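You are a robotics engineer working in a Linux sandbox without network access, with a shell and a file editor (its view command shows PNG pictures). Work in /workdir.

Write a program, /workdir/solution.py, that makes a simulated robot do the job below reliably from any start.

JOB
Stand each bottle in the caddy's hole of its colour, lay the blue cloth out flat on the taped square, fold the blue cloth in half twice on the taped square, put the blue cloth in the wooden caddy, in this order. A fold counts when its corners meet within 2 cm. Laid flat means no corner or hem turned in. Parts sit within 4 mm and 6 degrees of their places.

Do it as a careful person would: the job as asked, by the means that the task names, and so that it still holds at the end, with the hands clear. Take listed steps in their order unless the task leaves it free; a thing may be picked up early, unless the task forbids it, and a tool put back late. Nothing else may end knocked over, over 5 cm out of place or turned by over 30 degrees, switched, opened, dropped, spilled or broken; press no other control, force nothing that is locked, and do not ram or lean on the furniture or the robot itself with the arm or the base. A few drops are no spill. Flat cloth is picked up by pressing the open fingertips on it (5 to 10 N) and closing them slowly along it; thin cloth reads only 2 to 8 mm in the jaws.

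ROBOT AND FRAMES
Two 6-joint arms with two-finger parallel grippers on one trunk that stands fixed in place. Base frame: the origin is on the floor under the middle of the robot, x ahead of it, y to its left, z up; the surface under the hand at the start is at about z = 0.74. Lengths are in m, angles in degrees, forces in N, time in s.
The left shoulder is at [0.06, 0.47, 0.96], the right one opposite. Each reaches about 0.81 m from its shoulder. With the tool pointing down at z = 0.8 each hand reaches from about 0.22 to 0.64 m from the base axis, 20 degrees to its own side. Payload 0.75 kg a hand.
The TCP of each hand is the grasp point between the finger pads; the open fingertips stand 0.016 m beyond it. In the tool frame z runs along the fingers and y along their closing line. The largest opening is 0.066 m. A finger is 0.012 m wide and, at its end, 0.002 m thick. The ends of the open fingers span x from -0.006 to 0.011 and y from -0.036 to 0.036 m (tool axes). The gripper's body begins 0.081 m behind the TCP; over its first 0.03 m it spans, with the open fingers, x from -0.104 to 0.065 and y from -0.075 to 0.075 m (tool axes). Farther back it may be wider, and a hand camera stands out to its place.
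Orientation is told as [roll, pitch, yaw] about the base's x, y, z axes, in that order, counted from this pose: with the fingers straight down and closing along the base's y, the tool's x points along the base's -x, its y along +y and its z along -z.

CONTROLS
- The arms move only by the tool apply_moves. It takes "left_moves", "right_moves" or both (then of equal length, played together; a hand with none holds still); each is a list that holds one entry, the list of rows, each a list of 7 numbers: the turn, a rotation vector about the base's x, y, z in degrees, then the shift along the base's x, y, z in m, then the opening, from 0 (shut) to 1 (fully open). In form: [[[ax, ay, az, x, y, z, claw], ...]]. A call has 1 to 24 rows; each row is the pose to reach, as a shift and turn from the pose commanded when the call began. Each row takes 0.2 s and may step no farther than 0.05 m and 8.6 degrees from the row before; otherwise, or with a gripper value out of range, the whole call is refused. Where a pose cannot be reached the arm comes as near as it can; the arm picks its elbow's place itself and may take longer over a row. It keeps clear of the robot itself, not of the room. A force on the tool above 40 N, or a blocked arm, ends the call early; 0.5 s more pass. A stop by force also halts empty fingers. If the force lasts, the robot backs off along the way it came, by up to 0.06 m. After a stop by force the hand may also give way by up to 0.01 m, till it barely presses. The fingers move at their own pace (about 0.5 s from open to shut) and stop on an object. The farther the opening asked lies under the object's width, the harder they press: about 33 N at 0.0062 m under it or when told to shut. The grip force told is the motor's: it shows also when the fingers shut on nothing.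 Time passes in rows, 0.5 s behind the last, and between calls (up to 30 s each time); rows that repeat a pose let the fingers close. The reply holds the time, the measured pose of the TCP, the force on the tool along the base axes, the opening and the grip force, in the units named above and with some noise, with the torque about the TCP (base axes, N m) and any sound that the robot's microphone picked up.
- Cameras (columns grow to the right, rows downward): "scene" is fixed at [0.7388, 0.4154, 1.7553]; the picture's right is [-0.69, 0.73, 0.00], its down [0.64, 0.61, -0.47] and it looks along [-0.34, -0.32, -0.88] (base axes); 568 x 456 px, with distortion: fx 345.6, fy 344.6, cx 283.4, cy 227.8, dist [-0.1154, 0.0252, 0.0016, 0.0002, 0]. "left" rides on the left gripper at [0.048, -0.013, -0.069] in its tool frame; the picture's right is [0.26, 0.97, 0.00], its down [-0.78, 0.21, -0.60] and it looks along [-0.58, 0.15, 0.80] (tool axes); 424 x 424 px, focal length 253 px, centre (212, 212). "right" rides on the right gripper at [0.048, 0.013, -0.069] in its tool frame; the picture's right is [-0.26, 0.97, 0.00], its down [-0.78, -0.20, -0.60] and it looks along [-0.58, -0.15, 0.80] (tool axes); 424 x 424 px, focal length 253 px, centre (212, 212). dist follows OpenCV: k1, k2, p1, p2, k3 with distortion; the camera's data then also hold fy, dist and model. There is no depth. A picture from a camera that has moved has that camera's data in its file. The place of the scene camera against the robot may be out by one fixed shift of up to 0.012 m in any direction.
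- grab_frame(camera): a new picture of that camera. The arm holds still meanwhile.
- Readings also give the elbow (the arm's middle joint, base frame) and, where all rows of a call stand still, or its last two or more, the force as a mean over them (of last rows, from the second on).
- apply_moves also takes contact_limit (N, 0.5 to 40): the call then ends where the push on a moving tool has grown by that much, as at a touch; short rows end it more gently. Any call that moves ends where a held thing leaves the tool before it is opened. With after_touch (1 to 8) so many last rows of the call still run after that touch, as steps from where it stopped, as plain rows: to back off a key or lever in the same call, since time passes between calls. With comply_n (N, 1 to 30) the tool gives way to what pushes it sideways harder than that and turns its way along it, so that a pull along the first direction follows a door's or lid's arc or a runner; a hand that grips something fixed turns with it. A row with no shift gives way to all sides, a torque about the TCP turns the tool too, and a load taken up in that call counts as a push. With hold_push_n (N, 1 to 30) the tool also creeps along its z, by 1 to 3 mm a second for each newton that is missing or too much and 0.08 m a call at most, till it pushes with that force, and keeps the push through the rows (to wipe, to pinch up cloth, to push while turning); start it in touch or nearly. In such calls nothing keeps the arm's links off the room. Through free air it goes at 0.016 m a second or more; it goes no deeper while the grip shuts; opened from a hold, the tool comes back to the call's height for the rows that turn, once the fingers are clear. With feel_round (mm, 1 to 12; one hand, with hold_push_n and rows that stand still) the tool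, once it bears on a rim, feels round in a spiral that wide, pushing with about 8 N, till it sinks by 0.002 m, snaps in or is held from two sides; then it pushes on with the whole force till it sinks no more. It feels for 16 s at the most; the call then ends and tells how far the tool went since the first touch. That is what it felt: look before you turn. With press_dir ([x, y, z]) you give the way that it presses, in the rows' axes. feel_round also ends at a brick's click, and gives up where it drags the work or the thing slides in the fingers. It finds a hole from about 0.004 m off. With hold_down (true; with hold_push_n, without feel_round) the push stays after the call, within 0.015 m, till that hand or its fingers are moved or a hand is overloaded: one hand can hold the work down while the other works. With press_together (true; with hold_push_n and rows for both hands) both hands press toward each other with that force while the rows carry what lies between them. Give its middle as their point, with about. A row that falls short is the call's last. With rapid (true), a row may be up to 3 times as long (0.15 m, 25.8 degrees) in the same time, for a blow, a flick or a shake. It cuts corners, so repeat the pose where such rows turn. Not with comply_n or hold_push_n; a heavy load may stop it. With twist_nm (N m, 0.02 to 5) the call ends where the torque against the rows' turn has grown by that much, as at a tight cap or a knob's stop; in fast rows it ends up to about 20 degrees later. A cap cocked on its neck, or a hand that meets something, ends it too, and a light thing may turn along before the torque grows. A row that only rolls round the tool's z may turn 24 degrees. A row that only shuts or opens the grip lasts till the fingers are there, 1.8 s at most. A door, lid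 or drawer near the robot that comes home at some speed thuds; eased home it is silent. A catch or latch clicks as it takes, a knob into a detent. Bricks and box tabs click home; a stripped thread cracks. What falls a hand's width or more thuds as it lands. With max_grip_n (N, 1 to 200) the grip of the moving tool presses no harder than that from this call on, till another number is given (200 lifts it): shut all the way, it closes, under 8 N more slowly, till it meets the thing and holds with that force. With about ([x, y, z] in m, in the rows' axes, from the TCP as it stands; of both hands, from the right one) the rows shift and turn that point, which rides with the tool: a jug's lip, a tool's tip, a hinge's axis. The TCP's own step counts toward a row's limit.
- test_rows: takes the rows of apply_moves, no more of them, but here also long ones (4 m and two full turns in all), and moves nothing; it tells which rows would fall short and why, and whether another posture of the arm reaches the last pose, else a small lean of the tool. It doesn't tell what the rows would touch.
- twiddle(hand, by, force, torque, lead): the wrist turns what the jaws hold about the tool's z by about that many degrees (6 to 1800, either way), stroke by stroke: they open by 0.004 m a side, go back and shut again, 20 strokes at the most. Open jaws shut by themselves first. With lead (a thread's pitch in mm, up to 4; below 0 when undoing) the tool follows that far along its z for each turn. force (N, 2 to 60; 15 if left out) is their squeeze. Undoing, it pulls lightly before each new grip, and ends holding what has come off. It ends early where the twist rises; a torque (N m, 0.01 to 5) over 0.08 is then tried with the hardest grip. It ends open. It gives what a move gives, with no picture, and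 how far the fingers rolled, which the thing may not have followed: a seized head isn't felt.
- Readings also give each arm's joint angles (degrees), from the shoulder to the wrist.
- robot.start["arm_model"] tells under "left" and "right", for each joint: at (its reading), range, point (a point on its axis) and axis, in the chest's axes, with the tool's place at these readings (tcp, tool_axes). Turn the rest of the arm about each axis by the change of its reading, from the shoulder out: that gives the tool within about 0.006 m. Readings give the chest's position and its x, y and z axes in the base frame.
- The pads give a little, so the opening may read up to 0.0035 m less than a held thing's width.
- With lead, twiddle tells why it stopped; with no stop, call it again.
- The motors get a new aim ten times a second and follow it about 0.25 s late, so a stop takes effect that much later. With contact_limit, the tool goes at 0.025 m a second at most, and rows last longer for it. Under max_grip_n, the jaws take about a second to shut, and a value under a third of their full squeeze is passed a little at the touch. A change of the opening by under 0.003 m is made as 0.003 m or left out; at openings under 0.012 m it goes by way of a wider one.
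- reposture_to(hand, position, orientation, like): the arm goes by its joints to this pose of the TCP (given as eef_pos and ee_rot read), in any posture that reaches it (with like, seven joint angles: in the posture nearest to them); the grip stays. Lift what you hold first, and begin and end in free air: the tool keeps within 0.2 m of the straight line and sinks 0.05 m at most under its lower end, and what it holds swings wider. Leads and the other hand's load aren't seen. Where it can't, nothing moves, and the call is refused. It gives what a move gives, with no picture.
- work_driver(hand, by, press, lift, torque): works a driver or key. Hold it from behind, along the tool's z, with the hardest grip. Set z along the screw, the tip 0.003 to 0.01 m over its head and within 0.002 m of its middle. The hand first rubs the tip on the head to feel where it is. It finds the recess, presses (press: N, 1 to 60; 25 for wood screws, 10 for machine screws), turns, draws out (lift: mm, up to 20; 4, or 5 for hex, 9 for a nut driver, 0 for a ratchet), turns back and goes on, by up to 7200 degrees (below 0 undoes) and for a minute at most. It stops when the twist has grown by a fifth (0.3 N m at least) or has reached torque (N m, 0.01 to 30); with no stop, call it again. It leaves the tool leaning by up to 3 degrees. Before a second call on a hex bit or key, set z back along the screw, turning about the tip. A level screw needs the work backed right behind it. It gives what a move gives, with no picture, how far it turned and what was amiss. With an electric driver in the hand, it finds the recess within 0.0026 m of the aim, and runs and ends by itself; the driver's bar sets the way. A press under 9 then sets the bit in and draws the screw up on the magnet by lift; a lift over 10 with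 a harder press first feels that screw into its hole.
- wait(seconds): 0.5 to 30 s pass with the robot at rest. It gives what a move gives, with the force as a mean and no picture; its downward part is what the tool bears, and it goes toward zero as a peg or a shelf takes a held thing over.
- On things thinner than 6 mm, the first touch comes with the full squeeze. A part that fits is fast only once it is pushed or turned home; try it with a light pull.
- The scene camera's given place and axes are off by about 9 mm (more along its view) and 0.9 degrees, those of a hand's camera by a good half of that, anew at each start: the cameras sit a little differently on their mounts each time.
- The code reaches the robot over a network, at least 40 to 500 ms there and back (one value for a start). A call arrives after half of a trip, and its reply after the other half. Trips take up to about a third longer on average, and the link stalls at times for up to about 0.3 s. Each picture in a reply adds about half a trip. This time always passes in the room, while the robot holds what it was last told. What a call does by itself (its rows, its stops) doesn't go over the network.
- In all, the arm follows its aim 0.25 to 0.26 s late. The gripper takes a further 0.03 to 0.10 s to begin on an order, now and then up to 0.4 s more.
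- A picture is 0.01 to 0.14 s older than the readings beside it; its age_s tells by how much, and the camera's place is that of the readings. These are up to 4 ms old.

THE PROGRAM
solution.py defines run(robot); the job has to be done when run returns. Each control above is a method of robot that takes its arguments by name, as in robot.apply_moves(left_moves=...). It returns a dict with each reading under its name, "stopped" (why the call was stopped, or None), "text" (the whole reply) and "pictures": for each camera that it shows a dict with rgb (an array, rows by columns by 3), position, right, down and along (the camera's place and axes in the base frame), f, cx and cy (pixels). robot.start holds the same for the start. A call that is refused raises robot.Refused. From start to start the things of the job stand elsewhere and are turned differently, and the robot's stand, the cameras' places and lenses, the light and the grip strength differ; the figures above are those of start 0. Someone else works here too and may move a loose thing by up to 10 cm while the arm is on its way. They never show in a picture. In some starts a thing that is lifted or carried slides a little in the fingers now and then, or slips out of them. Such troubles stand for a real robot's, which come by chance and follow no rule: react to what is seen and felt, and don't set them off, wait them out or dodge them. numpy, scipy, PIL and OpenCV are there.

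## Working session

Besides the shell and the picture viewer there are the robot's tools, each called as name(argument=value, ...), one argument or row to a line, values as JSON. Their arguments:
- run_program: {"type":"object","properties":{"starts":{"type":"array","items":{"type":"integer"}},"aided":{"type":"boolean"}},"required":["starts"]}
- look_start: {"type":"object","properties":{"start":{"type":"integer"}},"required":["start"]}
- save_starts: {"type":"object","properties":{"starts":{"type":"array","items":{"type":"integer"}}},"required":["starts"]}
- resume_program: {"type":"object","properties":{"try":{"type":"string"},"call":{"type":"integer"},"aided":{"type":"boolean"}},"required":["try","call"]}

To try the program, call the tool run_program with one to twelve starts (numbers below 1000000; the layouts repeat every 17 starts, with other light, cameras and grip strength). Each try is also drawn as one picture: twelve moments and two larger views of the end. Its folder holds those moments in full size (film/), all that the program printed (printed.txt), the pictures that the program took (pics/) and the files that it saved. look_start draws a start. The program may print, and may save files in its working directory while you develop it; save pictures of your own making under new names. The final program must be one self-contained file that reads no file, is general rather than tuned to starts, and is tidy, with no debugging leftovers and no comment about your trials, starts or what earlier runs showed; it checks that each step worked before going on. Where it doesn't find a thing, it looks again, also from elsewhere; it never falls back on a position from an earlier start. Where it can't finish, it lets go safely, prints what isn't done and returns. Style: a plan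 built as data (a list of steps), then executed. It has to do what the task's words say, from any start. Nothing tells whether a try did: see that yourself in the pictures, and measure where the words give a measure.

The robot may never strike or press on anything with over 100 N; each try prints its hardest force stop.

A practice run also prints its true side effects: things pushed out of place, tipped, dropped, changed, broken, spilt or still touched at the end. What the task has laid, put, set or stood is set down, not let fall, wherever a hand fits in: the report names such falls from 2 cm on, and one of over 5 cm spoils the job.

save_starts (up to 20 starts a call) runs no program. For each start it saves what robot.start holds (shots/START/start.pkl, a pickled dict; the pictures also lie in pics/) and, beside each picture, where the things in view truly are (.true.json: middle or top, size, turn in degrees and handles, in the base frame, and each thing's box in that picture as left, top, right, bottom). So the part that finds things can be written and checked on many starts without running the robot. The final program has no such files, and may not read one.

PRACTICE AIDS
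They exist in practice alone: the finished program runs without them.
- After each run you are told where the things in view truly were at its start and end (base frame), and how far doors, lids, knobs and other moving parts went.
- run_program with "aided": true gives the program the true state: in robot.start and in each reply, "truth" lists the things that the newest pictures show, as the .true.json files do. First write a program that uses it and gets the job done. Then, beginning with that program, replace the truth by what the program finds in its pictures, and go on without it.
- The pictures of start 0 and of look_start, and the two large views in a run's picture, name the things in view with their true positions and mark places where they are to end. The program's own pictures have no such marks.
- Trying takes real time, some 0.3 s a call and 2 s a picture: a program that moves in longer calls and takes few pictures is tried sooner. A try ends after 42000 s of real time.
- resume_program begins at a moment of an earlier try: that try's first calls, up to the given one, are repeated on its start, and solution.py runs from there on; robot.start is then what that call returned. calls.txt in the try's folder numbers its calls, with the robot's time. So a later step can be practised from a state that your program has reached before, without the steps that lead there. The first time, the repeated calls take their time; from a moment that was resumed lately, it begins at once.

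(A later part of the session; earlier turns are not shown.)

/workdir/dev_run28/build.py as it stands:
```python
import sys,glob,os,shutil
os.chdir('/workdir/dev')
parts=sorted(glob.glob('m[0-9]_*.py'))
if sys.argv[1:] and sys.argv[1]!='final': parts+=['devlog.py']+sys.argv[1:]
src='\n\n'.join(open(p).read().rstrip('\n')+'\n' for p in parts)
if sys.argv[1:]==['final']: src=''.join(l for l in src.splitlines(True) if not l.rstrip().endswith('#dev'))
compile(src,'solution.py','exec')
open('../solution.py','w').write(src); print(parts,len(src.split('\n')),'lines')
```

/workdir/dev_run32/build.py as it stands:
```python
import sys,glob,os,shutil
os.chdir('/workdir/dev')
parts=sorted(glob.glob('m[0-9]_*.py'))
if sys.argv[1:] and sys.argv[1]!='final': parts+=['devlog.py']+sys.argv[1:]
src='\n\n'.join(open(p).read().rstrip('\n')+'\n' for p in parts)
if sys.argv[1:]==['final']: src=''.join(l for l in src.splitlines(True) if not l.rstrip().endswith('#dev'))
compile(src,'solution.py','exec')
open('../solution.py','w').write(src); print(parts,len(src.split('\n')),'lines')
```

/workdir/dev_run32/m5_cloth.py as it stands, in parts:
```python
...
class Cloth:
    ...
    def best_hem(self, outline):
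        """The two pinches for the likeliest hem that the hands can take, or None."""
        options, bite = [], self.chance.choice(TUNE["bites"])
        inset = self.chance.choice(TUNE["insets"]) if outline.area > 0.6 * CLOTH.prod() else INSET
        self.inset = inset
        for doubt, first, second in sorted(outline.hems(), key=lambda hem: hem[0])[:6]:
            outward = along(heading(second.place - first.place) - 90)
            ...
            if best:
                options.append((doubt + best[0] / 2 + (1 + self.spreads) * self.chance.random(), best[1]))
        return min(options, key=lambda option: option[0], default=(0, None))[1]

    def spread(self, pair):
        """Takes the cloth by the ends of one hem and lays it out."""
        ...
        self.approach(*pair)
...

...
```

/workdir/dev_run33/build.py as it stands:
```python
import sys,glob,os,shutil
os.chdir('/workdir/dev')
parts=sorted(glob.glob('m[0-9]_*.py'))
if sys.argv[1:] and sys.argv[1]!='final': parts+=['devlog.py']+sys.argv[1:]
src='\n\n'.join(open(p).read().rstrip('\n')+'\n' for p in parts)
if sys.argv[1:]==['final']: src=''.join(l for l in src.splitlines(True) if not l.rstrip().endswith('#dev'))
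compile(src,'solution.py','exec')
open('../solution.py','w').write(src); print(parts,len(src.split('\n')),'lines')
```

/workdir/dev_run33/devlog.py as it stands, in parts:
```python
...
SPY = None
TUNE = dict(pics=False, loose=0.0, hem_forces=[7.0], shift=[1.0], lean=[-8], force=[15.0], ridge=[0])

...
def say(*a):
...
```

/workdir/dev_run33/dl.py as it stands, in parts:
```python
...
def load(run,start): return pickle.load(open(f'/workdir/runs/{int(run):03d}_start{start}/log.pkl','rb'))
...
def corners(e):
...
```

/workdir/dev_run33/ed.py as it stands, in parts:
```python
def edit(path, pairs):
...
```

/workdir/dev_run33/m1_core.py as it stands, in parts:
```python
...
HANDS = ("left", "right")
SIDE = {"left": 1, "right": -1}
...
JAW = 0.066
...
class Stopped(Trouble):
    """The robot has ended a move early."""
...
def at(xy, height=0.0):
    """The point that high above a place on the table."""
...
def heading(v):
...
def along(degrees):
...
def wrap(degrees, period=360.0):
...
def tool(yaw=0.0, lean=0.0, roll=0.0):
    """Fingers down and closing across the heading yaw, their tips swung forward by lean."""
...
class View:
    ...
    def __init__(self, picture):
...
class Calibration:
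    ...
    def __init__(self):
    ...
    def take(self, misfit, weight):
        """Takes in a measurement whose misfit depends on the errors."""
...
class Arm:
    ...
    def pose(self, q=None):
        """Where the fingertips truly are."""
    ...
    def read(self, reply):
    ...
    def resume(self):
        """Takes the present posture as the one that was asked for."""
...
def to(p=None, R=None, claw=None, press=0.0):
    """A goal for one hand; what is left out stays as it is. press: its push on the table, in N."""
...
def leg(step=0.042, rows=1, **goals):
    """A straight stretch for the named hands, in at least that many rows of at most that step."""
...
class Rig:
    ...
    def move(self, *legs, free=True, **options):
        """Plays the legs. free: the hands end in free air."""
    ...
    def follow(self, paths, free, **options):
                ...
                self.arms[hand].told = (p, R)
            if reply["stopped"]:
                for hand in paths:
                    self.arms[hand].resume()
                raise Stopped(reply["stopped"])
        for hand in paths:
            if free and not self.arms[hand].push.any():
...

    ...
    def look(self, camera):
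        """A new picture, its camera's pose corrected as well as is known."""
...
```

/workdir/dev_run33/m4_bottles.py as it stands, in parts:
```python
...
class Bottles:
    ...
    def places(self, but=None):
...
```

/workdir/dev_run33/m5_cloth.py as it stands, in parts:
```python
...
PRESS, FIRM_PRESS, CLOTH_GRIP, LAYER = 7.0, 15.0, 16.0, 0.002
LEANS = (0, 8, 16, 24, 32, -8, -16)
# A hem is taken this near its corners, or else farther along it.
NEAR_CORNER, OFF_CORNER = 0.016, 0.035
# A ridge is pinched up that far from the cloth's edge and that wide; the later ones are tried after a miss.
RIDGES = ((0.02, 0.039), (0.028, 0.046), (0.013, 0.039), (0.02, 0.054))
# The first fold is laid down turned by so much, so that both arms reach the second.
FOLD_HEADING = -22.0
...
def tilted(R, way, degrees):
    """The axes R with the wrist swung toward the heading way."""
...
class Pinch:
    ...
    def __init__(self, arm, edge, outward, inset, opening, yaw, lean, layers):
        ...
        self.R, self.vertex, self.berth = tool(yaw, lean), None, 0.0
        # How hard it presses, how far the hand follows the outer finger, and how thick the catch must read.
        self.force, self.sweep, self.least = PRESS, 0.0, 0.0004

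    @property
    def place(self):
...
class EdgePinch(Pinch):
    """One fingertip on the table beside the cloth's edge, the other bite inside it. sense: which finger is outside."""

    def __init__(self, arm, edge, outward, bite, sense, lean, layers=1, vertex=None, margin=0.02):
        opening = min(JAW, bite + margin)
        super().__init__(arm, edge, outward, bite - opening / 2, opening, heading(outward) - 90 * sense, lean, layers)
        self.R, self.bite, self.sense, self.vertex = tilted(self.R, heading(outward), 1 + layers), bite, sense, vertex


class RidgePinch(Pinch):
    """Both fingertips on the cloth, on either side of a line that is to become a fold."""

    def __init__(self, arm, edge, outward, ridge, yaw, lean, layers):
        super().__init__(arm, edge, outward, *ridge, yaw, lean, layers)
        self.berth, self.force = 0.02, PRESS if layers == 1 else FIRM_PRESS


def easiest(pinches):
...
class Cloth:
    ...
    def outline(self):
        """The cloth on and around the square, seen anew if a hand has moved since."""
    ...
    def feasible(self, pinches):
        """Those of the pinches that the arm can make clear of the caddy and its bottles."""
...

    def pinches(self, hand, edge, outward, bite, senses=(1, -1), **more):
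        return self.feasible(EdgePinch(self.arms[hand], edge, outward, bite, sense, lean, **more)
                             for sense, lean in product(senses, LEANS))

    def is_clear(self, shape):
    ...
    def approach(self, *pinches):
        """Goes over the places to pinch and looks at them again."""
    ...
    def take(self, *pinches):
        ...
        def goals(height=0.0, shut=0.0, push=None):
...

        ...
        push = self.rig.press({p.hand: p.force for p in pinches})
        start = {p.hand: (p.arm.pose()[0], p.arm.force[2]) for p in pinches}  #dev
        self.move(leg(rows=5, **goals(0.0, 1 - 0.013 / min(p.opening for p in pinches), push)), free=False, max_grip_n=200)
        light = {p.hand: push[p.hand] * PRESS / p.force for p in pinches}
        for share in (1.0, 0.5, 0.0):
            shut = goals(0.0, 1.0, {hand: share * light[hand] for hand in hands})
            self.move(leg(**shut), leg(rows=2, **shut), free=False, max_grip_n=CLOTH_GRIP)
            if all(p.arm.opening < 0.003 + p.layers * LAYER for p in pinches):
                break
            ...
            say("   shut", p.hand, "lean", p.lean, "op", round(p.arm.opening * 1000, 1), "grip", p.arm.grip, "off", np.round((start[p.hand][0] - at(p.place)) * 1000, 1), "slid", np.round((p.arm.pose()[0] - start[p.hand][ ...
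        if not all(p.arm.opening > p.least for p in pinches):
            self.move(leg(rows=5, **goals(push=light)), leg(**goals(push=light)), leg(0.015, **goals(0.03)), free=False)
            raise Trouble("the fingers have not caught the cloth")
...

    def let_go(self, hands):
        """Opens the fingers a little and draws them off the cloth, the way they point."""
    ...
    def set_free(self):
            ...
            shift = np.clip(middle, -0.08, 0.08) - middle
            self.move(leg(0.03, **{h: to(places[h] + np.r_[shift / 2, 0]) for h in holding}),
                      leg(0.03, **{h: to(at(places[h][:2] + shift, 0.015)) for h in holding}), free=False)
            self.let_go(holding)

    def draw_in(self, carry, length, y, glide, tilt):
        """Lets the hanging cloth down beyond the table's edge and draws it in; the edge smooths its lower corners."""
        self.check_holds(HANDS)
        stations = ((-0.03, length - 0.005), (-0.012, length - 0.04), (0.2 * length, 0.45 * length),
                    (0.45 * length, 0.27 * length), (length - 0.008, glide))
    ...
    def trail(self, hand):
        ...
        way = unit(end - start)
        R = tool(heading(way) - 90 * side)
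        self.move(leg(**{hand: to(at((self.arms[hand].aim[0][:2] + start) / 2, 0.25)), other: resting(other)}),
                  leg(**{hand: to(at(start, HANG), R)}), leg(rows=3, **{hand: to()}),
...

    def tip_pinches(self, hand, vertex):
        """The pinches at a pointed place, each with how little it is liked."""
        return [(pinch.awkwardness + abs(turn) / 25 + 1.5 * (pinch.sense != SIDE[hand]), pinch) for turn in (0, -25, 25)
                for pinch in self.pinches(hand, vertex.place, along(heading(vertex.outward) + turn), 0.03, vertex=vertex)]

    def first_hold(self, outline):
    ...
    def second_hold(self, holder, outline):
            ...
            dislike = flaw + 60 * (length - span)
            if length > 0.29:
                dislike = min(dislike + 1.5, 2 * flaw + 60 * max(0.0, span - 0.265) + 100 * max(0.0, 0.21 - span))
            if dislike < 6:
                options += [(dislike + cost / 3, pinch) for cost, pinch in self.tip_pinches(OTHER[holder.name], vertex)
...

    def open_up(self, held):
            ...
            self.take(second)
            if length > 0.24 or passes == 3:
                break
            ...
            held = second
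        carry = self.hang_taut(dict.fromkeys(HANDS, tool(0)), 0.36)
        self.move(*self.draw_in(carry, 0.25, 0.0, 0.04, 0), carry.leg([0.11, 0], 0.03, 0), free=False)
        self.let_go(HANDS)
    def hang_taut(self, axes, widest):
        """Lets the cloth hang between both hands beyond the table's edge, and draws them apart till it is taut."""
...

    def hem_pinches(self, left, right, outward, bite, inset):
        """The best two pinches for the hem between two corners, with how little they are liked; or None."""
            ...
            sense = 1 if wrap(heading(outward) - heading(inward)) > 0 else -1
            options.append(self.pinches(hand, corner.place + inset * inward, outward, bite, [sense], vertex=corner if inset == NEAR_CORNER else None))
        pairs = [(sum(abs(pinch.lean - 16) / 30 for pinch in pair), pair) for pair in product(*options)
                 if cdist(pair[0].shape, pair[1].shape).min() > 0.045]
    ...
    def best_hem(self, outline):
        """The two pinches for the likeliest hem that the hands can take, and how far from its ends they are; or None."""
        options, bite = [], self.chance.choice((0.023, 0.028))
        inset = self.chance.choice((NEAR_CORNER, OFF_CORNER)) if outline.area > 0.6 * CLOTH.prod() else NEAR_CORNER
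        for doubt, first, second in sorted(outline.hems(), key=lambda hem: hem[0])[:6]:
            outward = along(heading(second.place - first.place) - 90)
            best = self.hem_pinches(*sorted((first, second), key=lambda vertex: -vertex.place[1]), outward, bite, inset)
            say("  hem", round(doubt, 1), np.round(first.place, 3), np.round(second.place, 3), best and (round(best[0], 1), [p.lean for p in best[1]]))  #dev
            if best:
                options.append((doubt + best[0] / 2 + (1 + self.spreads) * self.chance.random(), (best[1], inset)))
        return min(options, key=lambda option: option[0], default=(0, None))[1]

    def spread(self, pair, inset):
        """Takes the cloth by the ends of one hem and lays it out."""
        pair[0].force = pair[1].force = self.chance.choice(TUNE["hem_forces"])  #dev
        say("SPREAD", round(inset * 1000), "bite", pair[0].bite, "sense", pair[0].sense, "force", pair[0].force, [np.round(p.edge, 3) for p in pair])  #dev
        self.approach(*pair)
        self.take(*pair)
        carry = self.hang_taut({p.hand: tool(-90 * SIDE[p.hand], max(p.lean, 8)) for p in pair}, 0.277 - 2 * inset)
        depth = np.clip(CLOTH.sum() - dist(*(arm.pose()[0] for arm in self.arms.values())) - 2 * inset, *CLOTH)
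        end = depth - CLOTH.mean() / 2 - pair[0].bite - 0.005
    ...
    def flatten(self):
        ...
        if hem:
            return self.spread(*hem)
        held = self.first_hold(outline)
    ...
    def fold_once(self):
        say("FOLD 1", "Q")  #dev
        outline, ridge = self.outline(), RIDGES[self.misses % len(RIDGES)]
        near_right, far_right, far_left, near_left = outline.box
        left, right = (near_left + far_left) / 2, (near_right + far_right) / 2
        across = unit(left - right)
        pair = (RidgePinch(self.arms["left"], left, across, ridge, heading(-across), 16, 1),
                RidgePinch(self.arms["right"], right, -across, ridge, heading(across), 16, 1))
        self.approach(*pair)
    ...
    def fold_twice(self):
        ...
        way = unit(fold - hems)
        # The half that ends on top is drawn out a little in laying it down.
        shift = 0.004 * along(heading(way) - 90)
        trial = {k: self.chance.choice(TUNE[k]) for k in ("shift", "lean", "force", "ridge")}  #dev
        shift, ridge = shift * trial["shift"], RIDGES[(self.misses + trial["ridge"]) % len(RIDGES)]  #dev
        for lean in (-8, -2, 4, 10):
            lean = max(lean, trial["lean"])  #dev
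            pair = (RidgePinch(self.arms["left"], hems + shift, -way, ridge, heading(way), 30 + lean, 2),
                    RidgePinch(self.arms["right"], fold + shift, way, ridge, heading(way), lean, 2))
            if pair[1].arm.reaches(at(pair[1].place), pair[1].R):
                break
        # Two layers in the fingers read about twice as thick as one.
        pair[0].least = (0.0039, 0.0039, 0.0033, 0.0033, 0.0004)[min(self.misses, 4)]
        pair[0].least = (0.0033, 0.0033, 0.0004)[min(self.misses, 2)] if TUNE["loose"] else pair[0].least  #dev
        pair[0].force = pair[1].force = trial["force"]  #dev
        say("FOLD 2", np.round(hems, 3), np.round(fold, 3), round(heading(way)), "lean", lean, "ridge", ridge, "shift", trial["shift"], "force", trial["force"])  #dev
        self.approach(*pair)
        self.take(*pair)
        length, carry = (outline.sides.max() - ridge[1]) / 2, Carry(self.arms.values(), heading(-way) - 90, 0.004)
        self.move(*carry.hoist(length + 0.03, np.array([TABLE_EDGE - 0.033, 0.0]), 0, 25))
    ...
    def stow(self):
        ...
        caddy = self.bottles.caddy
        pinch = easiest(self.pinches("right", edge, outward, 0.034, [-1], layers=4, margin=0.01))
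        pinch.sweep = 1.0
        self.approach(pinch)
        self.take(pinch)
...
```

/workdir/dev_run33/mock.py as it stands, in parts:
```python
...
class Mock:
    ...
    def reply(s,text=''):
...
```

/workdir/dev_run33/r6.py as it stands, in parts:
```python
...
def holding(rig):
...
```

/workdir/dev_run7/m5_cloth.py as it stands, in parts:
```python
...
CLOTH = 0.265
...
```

```bash
cd /workdir/dev; cat > t73.py <<'E'
"""fold 2: hand slide and force vs slip"""
import sys,re,glob,ast,pickle,numpy as np
np.set_printoptions(suppress=True,linewidth=200)
for run in sys.argv[1:]:
  for f in sorted(glob.glob(f'/workdir/runs/{run}_start*/out.txt')):
    L=open(f).read().split('\n'); log=None
    for i,l in enumerate(L):
        if 'FOLD 2' not in l: continue
        k=next((j for j in range(i,len(L)) if 'SURVEY' in L[j]),None)
        if k is None: continue
        f1=max((j for j in range(i) if 'FOLD 1' in L[j]),default=None)
        log=log or pickle.load(open(f.replace('out.txt','log.pkl'),'rb'))
        n=int(l[1:].split()[0]); C=lambda e: (np.array(e['truth']['blue cloth']['own_corners'])-e['origin'])*1000
        A=C([e for e in log if e['n']<=int(L[f1][1:].split()[0])][-1])
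        near=np.argsort(A[:,0])[:2]; far=np.argsort(A[:,0])[2:]
        near=near[np.argsort(-A[near,1])]; far=far[np.argsort(-A[far,1])]
        order=[near[0],far[0],far[1],near[1]]
        H=C([e for e in log if e['n']<=n+4 and e['tag']=='hover'][-1])[order]
        a=(H[0]+H[1]-H[2]-H[3])[:2]; a/=np.linalg.norm(a); b=np.array([-a[1],a[0]])
        up=any(' hold ' in x for x in L[i:k])
        e=[e for e in log if e['n']>n and e['tag']==('up' if up else 'surveyr')][0]; U=C(e)[order]
        sh=[x for x in L[i:k] if ' shut left' in x]
        if not sh: continue
        s=sh[0]; slid=np.array([float(v) for v in re.search(r'slid \[(.*?)\]',s).group(1).split()]); off=np.array([float(v) for v in re.search(r'off \[(.*?)\]',s).group(1).split()])
        print(f.split('/')[-2][-2:],n,l.split('ridge')[-1].replace('shift','s').replace('force','F'),'op',s.split(' op')[1].split()[0],'up ' if up else 'mis','moved in LT,LB,RT,RB',np.round([-(U-H)[0,:2]@a,-(U-H)[1,:2]@a,(U-H)[3,:2]@a,(U-H)[2,:2]@a]).astype(int),'slid left',round(slid@a,1),'off(left,hem,z)',round(off[:2]@a),round(off[:2]@b),off[2],'F',s.split(' F ')[1])
E
python3 t73.py 033
```

```text
52 240  (0.02, 0.039) s 2.0 F 19.0 op 2.6 mis moved in LT,LB,RT,RB [20 -6  7  4] slid left 0.2 off(left,hem,z) 0 -2 3.1 F 24.8 8.1
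52 257  (0.028, 0.046) s 1.0 F 16.0 op 2.3 mis moved in LT,LB,RT,RB [-18  -7   6   9] slid left -0.3 off(left,hem,z) 0 0 3.4 F 21.0 5.7
52 275  (0.02, 0.039) s 1.0 F 19.0 op 3.0 up  moved in LT,LB,RT,RB [ 6  8 30 33] slid left 0.2 off(left,hem,z) 0 -1 3.8 F 24.9 12.3
52 561  (0.013, 0.039) s 0.0 F 19.0 op 2.6 mis moved in LT,LB,RT,RB [-1 -4 18  4] slid left 4.4 off(left,hem,z) -2 -3 2.9 F 23.8 5.8
52 578  (0.02, 0.039) s 0.0 F 13.0 op 2.6 mis moved in LT,LB,RT,RB [ 2  2 15 -1] slid left 0.4 off(left,hem,z) 0 -2 3.1 F 17.0 12.2
52 594  (0.013, 0.039) s 1.0 F 13.0 op 2.4 mis moved in LT,LB,RT,RB [ 1  1 -3  0] slid left 1.4 off(left,hem,z) -1 -3 3.7 F 18.2 5.0
52 611  (0.02, 0.054) s 1.0 F 16.0 op 3.5 up  moved in LT,LB,RT,RB [25 22 15 18] slid left 0.5 off(left,hem,z) 0 -2 3.5 F 20.9 8.5
53 282  (0.02, 0.054) s 0.0 F 13.0 op 5.0 up  moved in LT,LB,RT,RB [39 20 21 21] slid left 1.9 off(left,hem,z) -2 -3 4.2 F 17.1 12.4
53 478  (0.02, 0.054) s 2.0 F 13.0 op 11.8 up  moved in LT,LB,RT,RB [25 23 21 21] slid left 0.3 off(left,hem,z) -2 -3 4.1 F 18.1 7.7
54 242  (0.02, 0.039) s 2.0 F 16.0 op 11.3 up  moved in LT,LB,RT,RB [29  5 18  3] slid left 0.9 off(left,hem,z) -2 -2 5.3 F 22.5 8.3
55 221  (0.02, 0.039) s 0.0 F 13.0 op 6.0 up  moved in LT,LB,RT,RB [11 11 28 27] slid left -0.3 off(left,hem,z) 0 -2 4.5 F 15.4 12.2
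55 480  (0.02, 0.039) s 2.0 F 13.0 op 0.0 mis moved in LT,LB,RT,RB [-14 -14  17  17] slid left 0.7 off(left,hem,z) 0 0 4.9 F 18.4 12.8
55 497  (0.028, 0.046) s 0.0 F 16.0 op 3.8 up  moved in LT,LB,RT,RB [41 17 18 22] slid left -2.1 off(left,hem,z) -1 -2 4.9 F 21.7 12.8
56 306  (0.028, 0.046) s 1.0 F 16.0 op 3.9 up  moved in LT,LB,RT,RB [20 19 28 28] slid left 1.4 off(left,hem,z) 3 6 2.9 F 17.2 8.4
56 416  (0.02, 0.039) s 0.0 F 13.0 op 3.9 up  moved in LT,LB,RT,RB [18 17 25 27] slid left 0.7 off(left,hem,z) -1 -2 3.3 F 16.6 10.8
56 675  (0.013, 0.039) s 0.0 F 16.0 op 3.2 mis moved in LT,LB,RT,RB [7 8 4 0] slid left 2.7 off(left,hem,z) -1 -1 3.3 F 20.2 5.2
57 211  (0.02, 0.039) s 2.0 F 19.0 op 2.3 mis moved in LT,LB,RT,RB [-1 -6 15 11] slid left 1.6 off(left,hem,z) 0 -2 1.7 F 20.3 5.0
57 228  (0.02, 0.039) s 1.0 F 19.0 op 3.1 mis moved in LT,LB,RT,RB [ 3 -4 -4  1] slid left 0.9 off(left,hem,z) -1 -2 1.9 F 21.8 12.2
57 242  (0.02, 0.039) s 1.0 F 13.0 op 3.9 up  moved in LT,LB,RT,RB [27 21 21 21] slid left 2.5 off(left,hem,z) -1 -2 2.4 F 17.6 4.0
57 366  (0.02, 0.039) s 2.0 F 19.0 op 2.3 mis moved in LT,LB,RT,RB [12  2 30 -1] slid left 1.7 off(left,hem,z) -1 -2 2.3 F 22.9 12.6
57 383  (0.02, 0.054) s 0.0 F 16.0 op 12.9 up  moved in LT,LB,RT,RB [16 20  5 17] slid left 1.3 off(left,hem,z) -1 -2 2.6 F 21.2 -0.7
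57 550  (0.028, 0.046) s 1.0 F 16.0 op 3.5 up  moved in LT,LB,RT,RB [23 22 39 18] slid left 0.6 off(left,hem,z) -1 -1 2.7 F 19.5 6.8
58 276  (0.013, 0.039) s 0.0 F 16.0 op 2.0 mis moved in LT,LB,RT,RB [ 0 -9 23 14] slid left -1.4 off(left,hem,z) -1 -2 2.7 F 20.9 11.3
58 293  (0.028, 0.046) s 2.0 F 19.0 op 2.6 mis moved in LT,LB,RT,RB [-15 -16   6  12] slid left 0.5 off(left,hem,z) -1 -2 2.6 F 22.9 4.4
58 309  (0.028, 0.046) s 2.0 F 13.0 op 4.1 up  moved in LT,LB,RT,RB [28 23 23 29] slid left -0.2 off(left,hem,z) 0 -2 2.6 F 17.0 3.1
59 229  (0.02, 0.054) s 1.0 F 16.0 op 2.2 mis moved in LT,LB,RT,RB [-4 -6 21 20] slid left 3.2 off(left,hem,z) 1 -3 3.1 F 20.1 4.1
59 246  (0.02, 0.039) s 0.0 F 19.0 op 2.2 mis moved in LT,LB,RT,RB [-3 -8 12 -2] slid left -1.2 off(left,hem,z) 1 -1 3.3 F 24.6 5.6
59 265  (0.013, 0.039) s 1.0 F 13.0 op 2.4 up  moved in LT,LB,RT,RB [25 22 -6  2] slid left -0.3 off(left,hem,z) 0 -2 3.6 F 18.7 11.7
59 379  (0.02, 0.054) s 1.0 F 19.0 op 11.6 up  moved in LT,LB,RT,RB [23 24 35 42] slid left -1.0 off(left,hem,z) 1 -2 3.2 F 24.9 7.2
59 553  (0.02, 0.039) s 2.0 F 13.0 op 2.4 mis moved in LT,LB,RT,RB [25  0 21  4] slid left 3.0 off(left,hem,z) -1 -3 3.0 F 17.5 -1.6
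59 570  (0.02, 0.039) s 0.0 F 16.0 op 2.2 mis moved in LT,LB,RT,RB [  0   2 -11  -1] slid left 1.7 off(left,hem,z) 1 -2 3.0 F 20.0 5.0
59 587  (0.013, 0.039) s 2.0 F 13.0 op 2.4 up  moved in LT,LB,RT,RB [-9  1 22  7] slid left 3.8 off(left,hem,z) -1 -2 2.8 F 17.4 4.6
60 240  (0.02, 0.039) s 1.0 F 16.0 op 2.7 mis moved in LT,LB,RT,RB [4 1 2 0] slid left 1.9 off(left,hem,z) -1 -2 4.2 F 21.5 14.3
60 254  (0.028, 0.046) s 0.0 F 13.0 op 2.7 mis moved in LT,LB,RT,RB [ 0  0 -1 -1] slid left -0.4 off(left,hem,z) -2 1 4.6 F 18.2 12.9
60 273  (0.013, 0.039) s 2.0 F 16.0 op 2.4 up  moved in LT,LB,RT,RB [30  8 30  4] slid left -1.7 off(left,hem,z) 0 -1 4.5 F 21.7 3.5
60 372  (0.02, 0.039) s 1.0 F 13.0 op 2.4 mis moved in LT,LB,RT,RB [ 6  1  1 -3] slid left 4.1 off(left,hem,z) -2 -3 4.4 F 18.0 6.7
60 400  (0.013, 0.039) s 2.0 F 19.0 op 2.4 mis moved in LT,LB,RT,RB [ 1  0 21  2] slid left 2.5 off(left,hem,z) -1 -4 4.1 F 23.9 4.3
60 414  (0.02, 0.054) s 0.0 F 13.0 op 4.6 up  moved in LT,LB,RT,RB [15 18  7 24] slid left -1.1 off(left,hem,z) 0 -2 4.7 F 19.6 13.6
60 585  (0.013, 0.039) s 1.0 F 19.0 op 2.2 mis moved in LT,LB,RT,RB [23  0  2  0] slid left -0.3 off(left,hem,z) 0 -1 4.1 F 21.6 9.9
60 601  (0.02, 0.039) s 2.0 F 16.0 op 1.9 mis moved in LT,LB,RT,RB [ 1  5 -1  2] slid left 2.2 off(left,hem,z) -1 -2 4.6 F 20.7 7.2
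60 616  (0.013, 0.039) s 1.0 F 13.0 op 2.2 up  moved in LT,LB,RT,RB [ 6  5 10  7] slid left 0.3 off(left,hem,z) -1 -2 4.6 F 19.2 13.7
61 322  (0.02, 0.054) s 1.0 F 19.0 op 3.7 up  moved in LT,LB,RT,RB [18 19 24 23] slid left 4.5 off(left,hem,z) -1 -3 2.2 F 23.3 4.4
62 519  (0.013, 0.039) s 1.0 F 13.0 op 2.1 mis moved in LT,LB,RT,RB [18 -3  5  1] slid left 1.4 off(left,hem,z) 0 -3 3.0 F 19.1 5.6
62 534  (0.02, 0.054) s 1.0 F 13.0 op 3.9 up  moved in LT,LB,RT,RB [10 22 35 38] slid left 1.0 off(left,hem,z) -1 -1 3.8 F 20.8 3.9
62 702  (0.02, 0.039) s 1.0 F 13.0 op 2.6 mis moved in LT,LB,RT,RB [-1  0 18  1] slid left 3.4 off(left,hem,z) 0 -2 3.1 F 20.3 11.4
62 715  (0.02, 0.039) s 2.0 F 19.0 op 2.1 mis moved in LT,LB,RT,RB [6 6 3 7] slid left -0.5 off(left,hem,z) 1 -1 2.9 F 24.6 10.8
63 248  (0.02, 0.039) s 2.0 F 16.0 op 2.7 mis moved in LT,LB,RT,RB [4 5 3 2] slid left 2.6 off(left,hem,z) -1 -1 1.4 F 19.1 3.0
63 265  (0.02, 0.039) s 1.0 F 13.0 op 3.5 up  moved in LT,LB,RT,RB [-1  1 44 31] slid left 4.8 off(left,hem,z) -2 -1 1.0 F 16.6 6.2
```

```bash
cd /workdir/dev; cat > /tmp/e.py <<'E'
from ed import edit
edit('m1_core.py',[
('''            if reply["stopped"]:
                for hand in paths:
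                    self.arms[hand].resume()
                raise Stopped(reply["stopped"])
''','''            if reply["stopped"] or "out of reach" in reply["text"]:
                for hand in paths:
                    self.arms[hand].resume()
                raise Stopped(reply["stopped"] or "a pose is out of reach")
''')])
edit('m5_cloth.py',[
('''# A hem is taken this near its corners, or else farther along it.
NEAR_CORNER, OFF_CORNER = 0.016, 0.035
# A ridge is pinched up that far from the cloth's edge and that wide; the later ones are tried after a miss.
RIDGES = ((0.02, 0.039), (0.028, 0.046), (0.013, 0.039), (0.02, 0.054))
''','''# A pinch leaves a crease, and a creased corner curls: so the cloth is taken this far from its corners.
OFF_CORNER, HEM_BITE = 0.035, 0.028
# A ridge is pinched up that far from the cloth's edge and that wide; the later ones are tried after a miss.
RIDGES = ((0.02, 0.039), (0.028, 0.046), (0.02, 0.054))
DOUBLE_RIDGES = ((0.02, 0.054), (0.02, 0.062), (0.024, 0.048))
'''),
('''        # How hard it presses, how far the hand follows the outer finger, and how thick the catch must read.
        self.force, self.sweep, self.least = PRESS, 0.0, 0.0004
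''','''        # How hard it presses, how far the hand follows the outer finger, and how thick the catch may read.
        self.force, self.sweep, self.least, self.most = PRESS, 0.0, 0.0004, JAW
'''),
('''    def __init__(self, arm, edge, outward, bite, sense, lean, layers=1, vertex=None, margin=0.02):''',
'''    def __init__(self, arm, edge, outward, bite, sense, lean, layers=1, margin=0.02):'''),
('''        self.R, self.bite, self.sense, self.vertex = tilted(self.R, heading(outward), 1 + layers), bite, sense, vertex
''','''        self.R, self.bite = tilted(self.R, heading(outward), 1 + layers), bite
'''),
('''    def __init__(self, arm, edge, outward, ridge, yaw, lean, layers):
        super().__init__(arm, edge, outward, *ridge, yaw, lean, layers)
        self.berth, self.force = 0.02, PRESS if layers == 1 else FIRM_PRESS
''','''    def __init__(self, arm, edge, outward, ridge, yaw, lean, layers=1, vertex=None):
        super().__init__(arm, edge, outward, *ridge, yaw, lean, layers)
        self.berth, self.vertex = 0.02, vertex
'''),
('''        for share in (1.0, 0.5, 0.0):
            shut = goals(0.0, 1.0, {hand: share * light[hand] for hand in hands})
            self.move(leg(**shut), leg(rows=2, **shut), free=False, max_grip_n=CLOTH_GRIP)
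''','''        stage("narrow")  #dev
        for share, grip in ((1.0, CLOTH_GRIP), (0.5, CLOTH_GRIP), (0.0, 200)):
            shut = goals(0.0, 1.0, {hand: share * light[hand] for hand in hands})
            self.move(leg(**shut), leg(rows=2, **shut), free=False, max_grip_n=grip)
'''),
('''        start = {p.hand: (p.arm.pose()[0], p.arm.force[2]) for p in pinches}  #dev
''','''        start = {p.hand: (p.arm.pose()[0], p.arm.force[2]) for p in pinches}  #dev
        stage = lambda tag: TUNE["pics"] and pinches[0].layers in (2, 4) and [self.rig.look(p.hand, tag) for p in pinches]  #dev
        stage("pressed")  #dev
'''),
('''        if not all(p.arm.opening > p.least for p in pinches):
''','''        stage("shut")  #dev
        if not all(p.least < p.arm.opening < p.most for p in pinches):
'''),
('''            self.move(leg(0.03, **{h: to(places[h] + np.r_[shift / 2, 0]) for h in holding}),
                      leg(0.03, **{h: to(at(places[h][:2] + shift, 0.015)) for h in holding}), free=False)
            self.let_go(holding)
''','''            try:
                self.move(leg(0.03, **{h: to(places[h] + np.r_[shift / 2, 0]) for h in holding}),
                          leg(0.03, **{h: to(at(places[h][:2] + shift, 0.015)) for h in holding}), free=False)
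            except Stopped:
                self.let_go(holding[:1])
                raise
            self.let_go(holding)
'''),
('''        R = tool(heading(way) - 90 * side)
''','''        R = tool(heading(-way))
'''),
('''        """The pinches at a pointed place, each with how little it is liked."""
        return [(pinch.awkwardness + abs(turn) / 25 + 1.5 * (pinch.sense != SIDE[hand]), pinch) for turn in (0, -25, 25)
                for pinch in self.pinches(hand, vertex.place, along(heading(vertex.outward) + turn), 0.03, vertex=vertex)]
''','''        """The pinches for a ridge that runs toward a pointed place, each with how little it is liked."""
        arm, ridge = self.arms[hand], (OFF_CORNER, RIDGES[0][1])
        return [(pinch.awkwardness + abs(turn) / 25 + back / 180, pinch) for turn, back in product((0, -25, 25), (0, 180))
                for pinch in self.feasible(RidgePinch(arm, vertex.place, vertex.outward, ridge, heading(-vertex.outward) + turn + back,
                                                      lean, vertex=vertex) for lean in LEANS)]
'''),
('''            if length > 0.29:
                dislike = min(dislike + 1.5, 2 * flaw + 60 * max(0.0, span - 0.265) + 100 * max(0.0, 0.21 - span))
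''','''            if length > 0.275:
                dislike = min(dislike + 1.5, 2 * flaw + 60 * max(0.0, span - 0.25) + 100 * max(0.0, 0.195 - span))
'''),
('''            if length > 0.24 or passes == 3:''','''            if length > 0.228 or passes == 3:'''),
('''        carry = self.hang_taut(dict.fromkeys(HANDS, tool(0)), 0.36)
''','''        carry = self.hang_taut({hand: tool(-90 * SIDE[hand], 8) for hand in HANDS}, 0.32)
'''),
('''    def hem_pinches(self, left, right, outward, bite, inset):''','''    def hem_pinches(self, left, right, outward):'''),
('''            options.append(self.pinches(hand, corner.place + inset * inward, outward, bite, [sense], vertex=corner if inset == NEAR_CORNER else None))
''','''            options.append(self.pinches(hand, corner.place + OFF_CORNER * inward, outward, HEM_BITE, sense))
'''),
('''    def pinches(self, hand, edge, outward, bite, senses=(1, -1), **more):
        return self.feasible(EdgePinch(self.arms[hand], edge, outward, bite, sense, lean, **more)
                             for sense, lean in product(senses, LEANS))
''','''    def edge_pinches(self, hand, edge, outward, bite, sense, **more):
        return self.feasible(EdgePinch(self.arms[hand], edge, outward, bite, sense, lean, **more) for lean in LEANS)
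'''),
('''options.append(self.pinches(hand, corner''','''options.append(self.edge_pinches(hand, corner'''),
('''        """The two pinches for the likeliest hem that the hands can take, and how far from its ends they are; or None."""
        options, bite = [], self.chance.choice((0.023, 0.028))
        inset = self.chance.choice((NEAR_CORNER, OFF_CORNER)) if outline.area > 0.6 * CLOTH.prod() else NEAR_CORNER
''','''        """The two pinches for the likeliest hem that the hands can take, or None."""
        options = []
'''),
('''key=lambda vertex: -vertex.place[1]), outward, bite, inset)''','''key=lambda vertex: -vertex.place[1]), outward)'''),
('''self.chance.random(), (best[1], inset)))''','''self.chance.random(), best[1]))'''),
('''    def spread(self, pair, inset):''','''    def spread(self, pair):'''),
('''        say("SPREAD", round(inset * 1000), "bite", pair[0].bite, "sense", pair[0].sense, "force"''','''        say("SPREAD", round(OFF_CORNER * 1000), "bite", pair[0].bite, "sense", round(wrap(pair[0].yaw - heading(pair[0].outward)) / -90), "force"'''),
('''for p in pair}, 0.277 - 2 * inset)''','''for p in pair}, 0.277 - 2 * OFF_CORNER)'''),
('''for arm in self.arms.values())) - 2 * inset, *CLOTH)''','''for arm in self.arms.values())) - 2 * OFF_CORNER, *CLOTH)'''),
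('''            return self.spread(*hem)''','''            return self.spread(hem)'''),
('''heading(-across), 16, 1),''','''heading(-across), 16),'''),
('''heading(across), 16, 1))''','''heading(across), 16))'''),
('''        outline, ridge = self.outline(), RIDGES[self.misses % len(RIDGES)]
        middles''','''        outline, ridge = self.outline(), DOUBLE_RIDGES[self.misses % len(DOUBLE_RIDGES)]
        middles'''),
('''        # The half that ends on top is drawn out a little in laying it down.
        shift = 0.004 * along(heading(way) - 90)
        trial = {k: self.chance.choice(TUNE[k]) for k in ("shift", "lean", "force", "ridge")}  #dev
        shift, ridge = shift * trial["shift"], RIDGES[(self.misses + trial["ridge"]) % len(RIDGES)]  #dev
        for lean in (-8, -2, 4, 10):
            lean = max(lean, trial["lean"])  #dev
            pair = (RidgePinch(self.arms["left"], hems + shift, -way, ridge, heading(way), 30 + lean, 2),
                    RidgePinch(self.arms["right"], fold + shift, way, ridge, heading(way), lean, 2))
''','''        trial = {k: self.chance.choice(TUNE[k]) for k in ("force", "ridge")}  #dev
        ridge = DOUBLE_RIDGES[(self.misses + trial["ridge"]) % len(DOUBLE_RIDGES)]  #dev
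        for lean in (-8, -4, 0, 4):
            pair = (RidgePinch(self.arms["left"], hems, -way, ridge, heading(way), 30, 2),
                    RidgePinch(self.arms["right"], fold, way, ridge, heading(way), lean, 2))
'''),
('''        pair[0].least = (0.0039, 0.0039, 0.0033, 0.0033, 0.0004)[min(self.misses, 4)]
        pair[0].least = (0.0033, 0.0033, 0.0004)[min(self.misses, 2)] if TUNE["loose"] else pair[0].least  #dev
''','''        if self.misses < 3:
            pair[0].least, pair[0].most = 0.0033, 0.007
'''),
('''"ridge", ridge, "shift", trial["shift"], "force", trial["force"])  #dev
        self.approach(*pair)
        self.take(*pair)
''','''"ridge", ridge, "force", trial["force"])  #dev
        self.approach(*pair)
        self.take(*pair)
        self.move(leg(right=to(R=tool(heading(way), -10))))
'''),
('''        pinch = easiest(self.pinches("right", edge, outward, 0.034, [-1], layers=4, margin=0.01))
        pinch.sweep = 1.0
''','''        pinch = easiest(self.edge_pinches("right", edge, outward, 0.034, -1, layers=4, margin=0.01))
        pinch = easiest(self.edge_pinches("right", edge, outward, self.chance.choice(TUNE["bite"]), -1, layers=4, margin=0.01)); say("   bite", pinch.bite)  #dev
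        pinch.sweep = 1.0
'''),
])
edit('devlog.py',[('''shift=[1.0], lean=[-8], force=[15.0], ridge=[0])''','''force=[7.0], ridge=[0], bite=[0.034])''')])
E
python3 /tmp/e.py; cat ed.py; grep -n "NEAR_CORNER\|\.sense\|self.pinches" m5_cloth.py
```

```text
def edit(path, pairs):
    s=open(path).read()
    for a,b in pairs:
        assert s.count(a)==1,(path,s.count(a),a[:70])
        s=s.replace(a,b)
    open(path,'w').write(s)
7:NEAR_CORNER, OFF_CORNER = 0.016, 0.035
54:        self.R, self.bite, self.sense, self.vertex = tilted(self.R, heading(outward), 1 + layers), bite, sense, vertex
321:        return [(pinch.awkwardness + abs(turn) / 25 + 1.5 * (pinch.sense != SIDE[hand]), pinch) for turn in (0, -25, 25)
322:                for pinch in self.pinches(hand, vertex.place, along(heading(vertex.outward) + turn), 0.03, vertex=vertex)]
398:            options.append(self.pinches(hand, corner.place + inset * inward, outward, bite, [sense], vertex=corner if inset == NEAR_CORNER else None))
406:        inset = self.chance.choice((NEAR_CORNER, OFF_CORNER)) if outline.area > 0.6 * CLOTH.prod() else NEAR_CORNER
418:        say("SPREAD", round(inset * 1000), "bite", pair[0].bite, "sense", pair[0].sense, "force", pair[0].force, [np.round(p.edge, 3) for p in pair])  #dev
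535:        pinch = easiest(self.pinches("right", edge, outward, 0.034, [-1], layers=4, margin=0.01))Traceback (most recent call last):
  File "/tmp/e.py", line 1, in <module>
    from ed import edit
ModuleNotFoundError: No module named 'ed'
```

```bash
cd /workdir/dev; sed -i 's/json.dumps(k)/json.dumps(k, default=float)/' e15.py; python3 build.py e15.py; V=0 timeout 550 python3 mock.py 2>&1 | cut -c1-170 | grep -v "settle\|press \|stretch" | tail -28
```

```text
['m1_core.py', 'm2_see_bottles.py', 'm3_see_cloth.py', 'm4_bottles.py', 'm5_cloth.py', 'm6_plan.py', 'devlog.py', 'e15.py'] 2302 lines
[135 t=215.6] DONE fold the cloth in half
[143 t=232.1] PROBE 0 0
[152 t=241.6] PROBE 1 0
[161 t=252.3] PROBE 2 0
[164 t=255.8] SURVEY open 0.31 [[-166, -123, 0], [-166, -123, 0], [-65, 128, 0], [-65, 128, 0]] area 0.49 [[130, 269], -22, [4, 5, 2, 4]]
[164 t=255.8]    excess [2, 2] [ -4.  134.6] fill 0.977 gaps [4. 5. 2. 4.]
[164 t=255.8] FOLD 2 [-0.115  0.002] [ 0.005 -0.046] -22 lean -8 ridge (0.02, 0.054) force 7.0
[166 t=260.7]    edge shift left [-0.]
[167 t=260.7]    edge shift right [-0.001]
[177 t=271.3]    shut left lean 30 op 3.5 grip 10 off [-3.5  7.9  1. ] slid [0. 0.] F 8.465539445050194 8.465539443706957
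[177 t=271.3]    shut right lean -8 op 3.5 grip 10 off [-7.2 -8.2  0.2] slid [-1.9 -2. ] F 9.323356439140326 10.187830495502467
[181 t=273.4]    hold left op 3.5 grip 10 corners at [144, 144, 132, 132]
[182 t=273.4]    hold right op 3.5 grip 10 corners at [162, 162, 183, 183]
[185 t=285.1]    set [[-166, -123, 0], [-166, -123, 0], [-65, 128, 0], [-65, 128, 0]] [0, 270, 270, 270, 270, 0] tilt [[-21.0, -30.0], [-24.0, 11.0]]
[190 t=294.4] SURVEY open 0.31 [[-119, -65, 0], [19, -65, 0], [19, 65, 0], [-119, 65, 0]] area 0.25 [[138, 128], 0, [3, 3, 3, 1]]
[190 t=294.4]    excess [2, 2] [-6.   3.8] fill 0.981 gaps [3. 3. 3. 1.]
[190 t=294.4] DONE fold the cloth in half again
[190 t=294.4] STOW
[197 t=306.2]    bite 0.034
[199 t=310.3]    edge shift right [-0.001]
[207 t=319.7]    shut right lean 16 op 3.5 grip 10 off [-8.8 -9.8  0.2] slid [-15.5   6.8] F 10.199535079699038 0
[210 t=321.2]    hold right op 3.5 grip 10 corners at [120, 76, 81, 123]
[213 t=328.0]    hang [[-119, -65, 0], [19, -65, 0], [19, 65, 0], [-119, 65, 0]] [138, 190, 130, 130, 190, 138]
[214 t=332.5]    set [[-119, -65, 0], [19, -65, 0], [19, 65, 0], [-119, 65, 0]] [138, 190, 130, 130, 190, 138] tilt [[16.0, 29.0]]
[220 t=345.5] END [[-20, -415, 0], [110, -415, 0], [110, -285, 0], [-20, -285, 0]] [130, 184, 130, 130, 184, 130] (array([0.126, 0.121]), array([0.002, 0.002, 0.002, 0.00
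[223 t=352.7]    excess [2, 2] [-12.6  -8.8] fill 0.99 gaps [2. 2. 2. 1.]
[223 t=352.7] DONE put the cloth in the caddy
[223 t=352.7] real seconds 18
```

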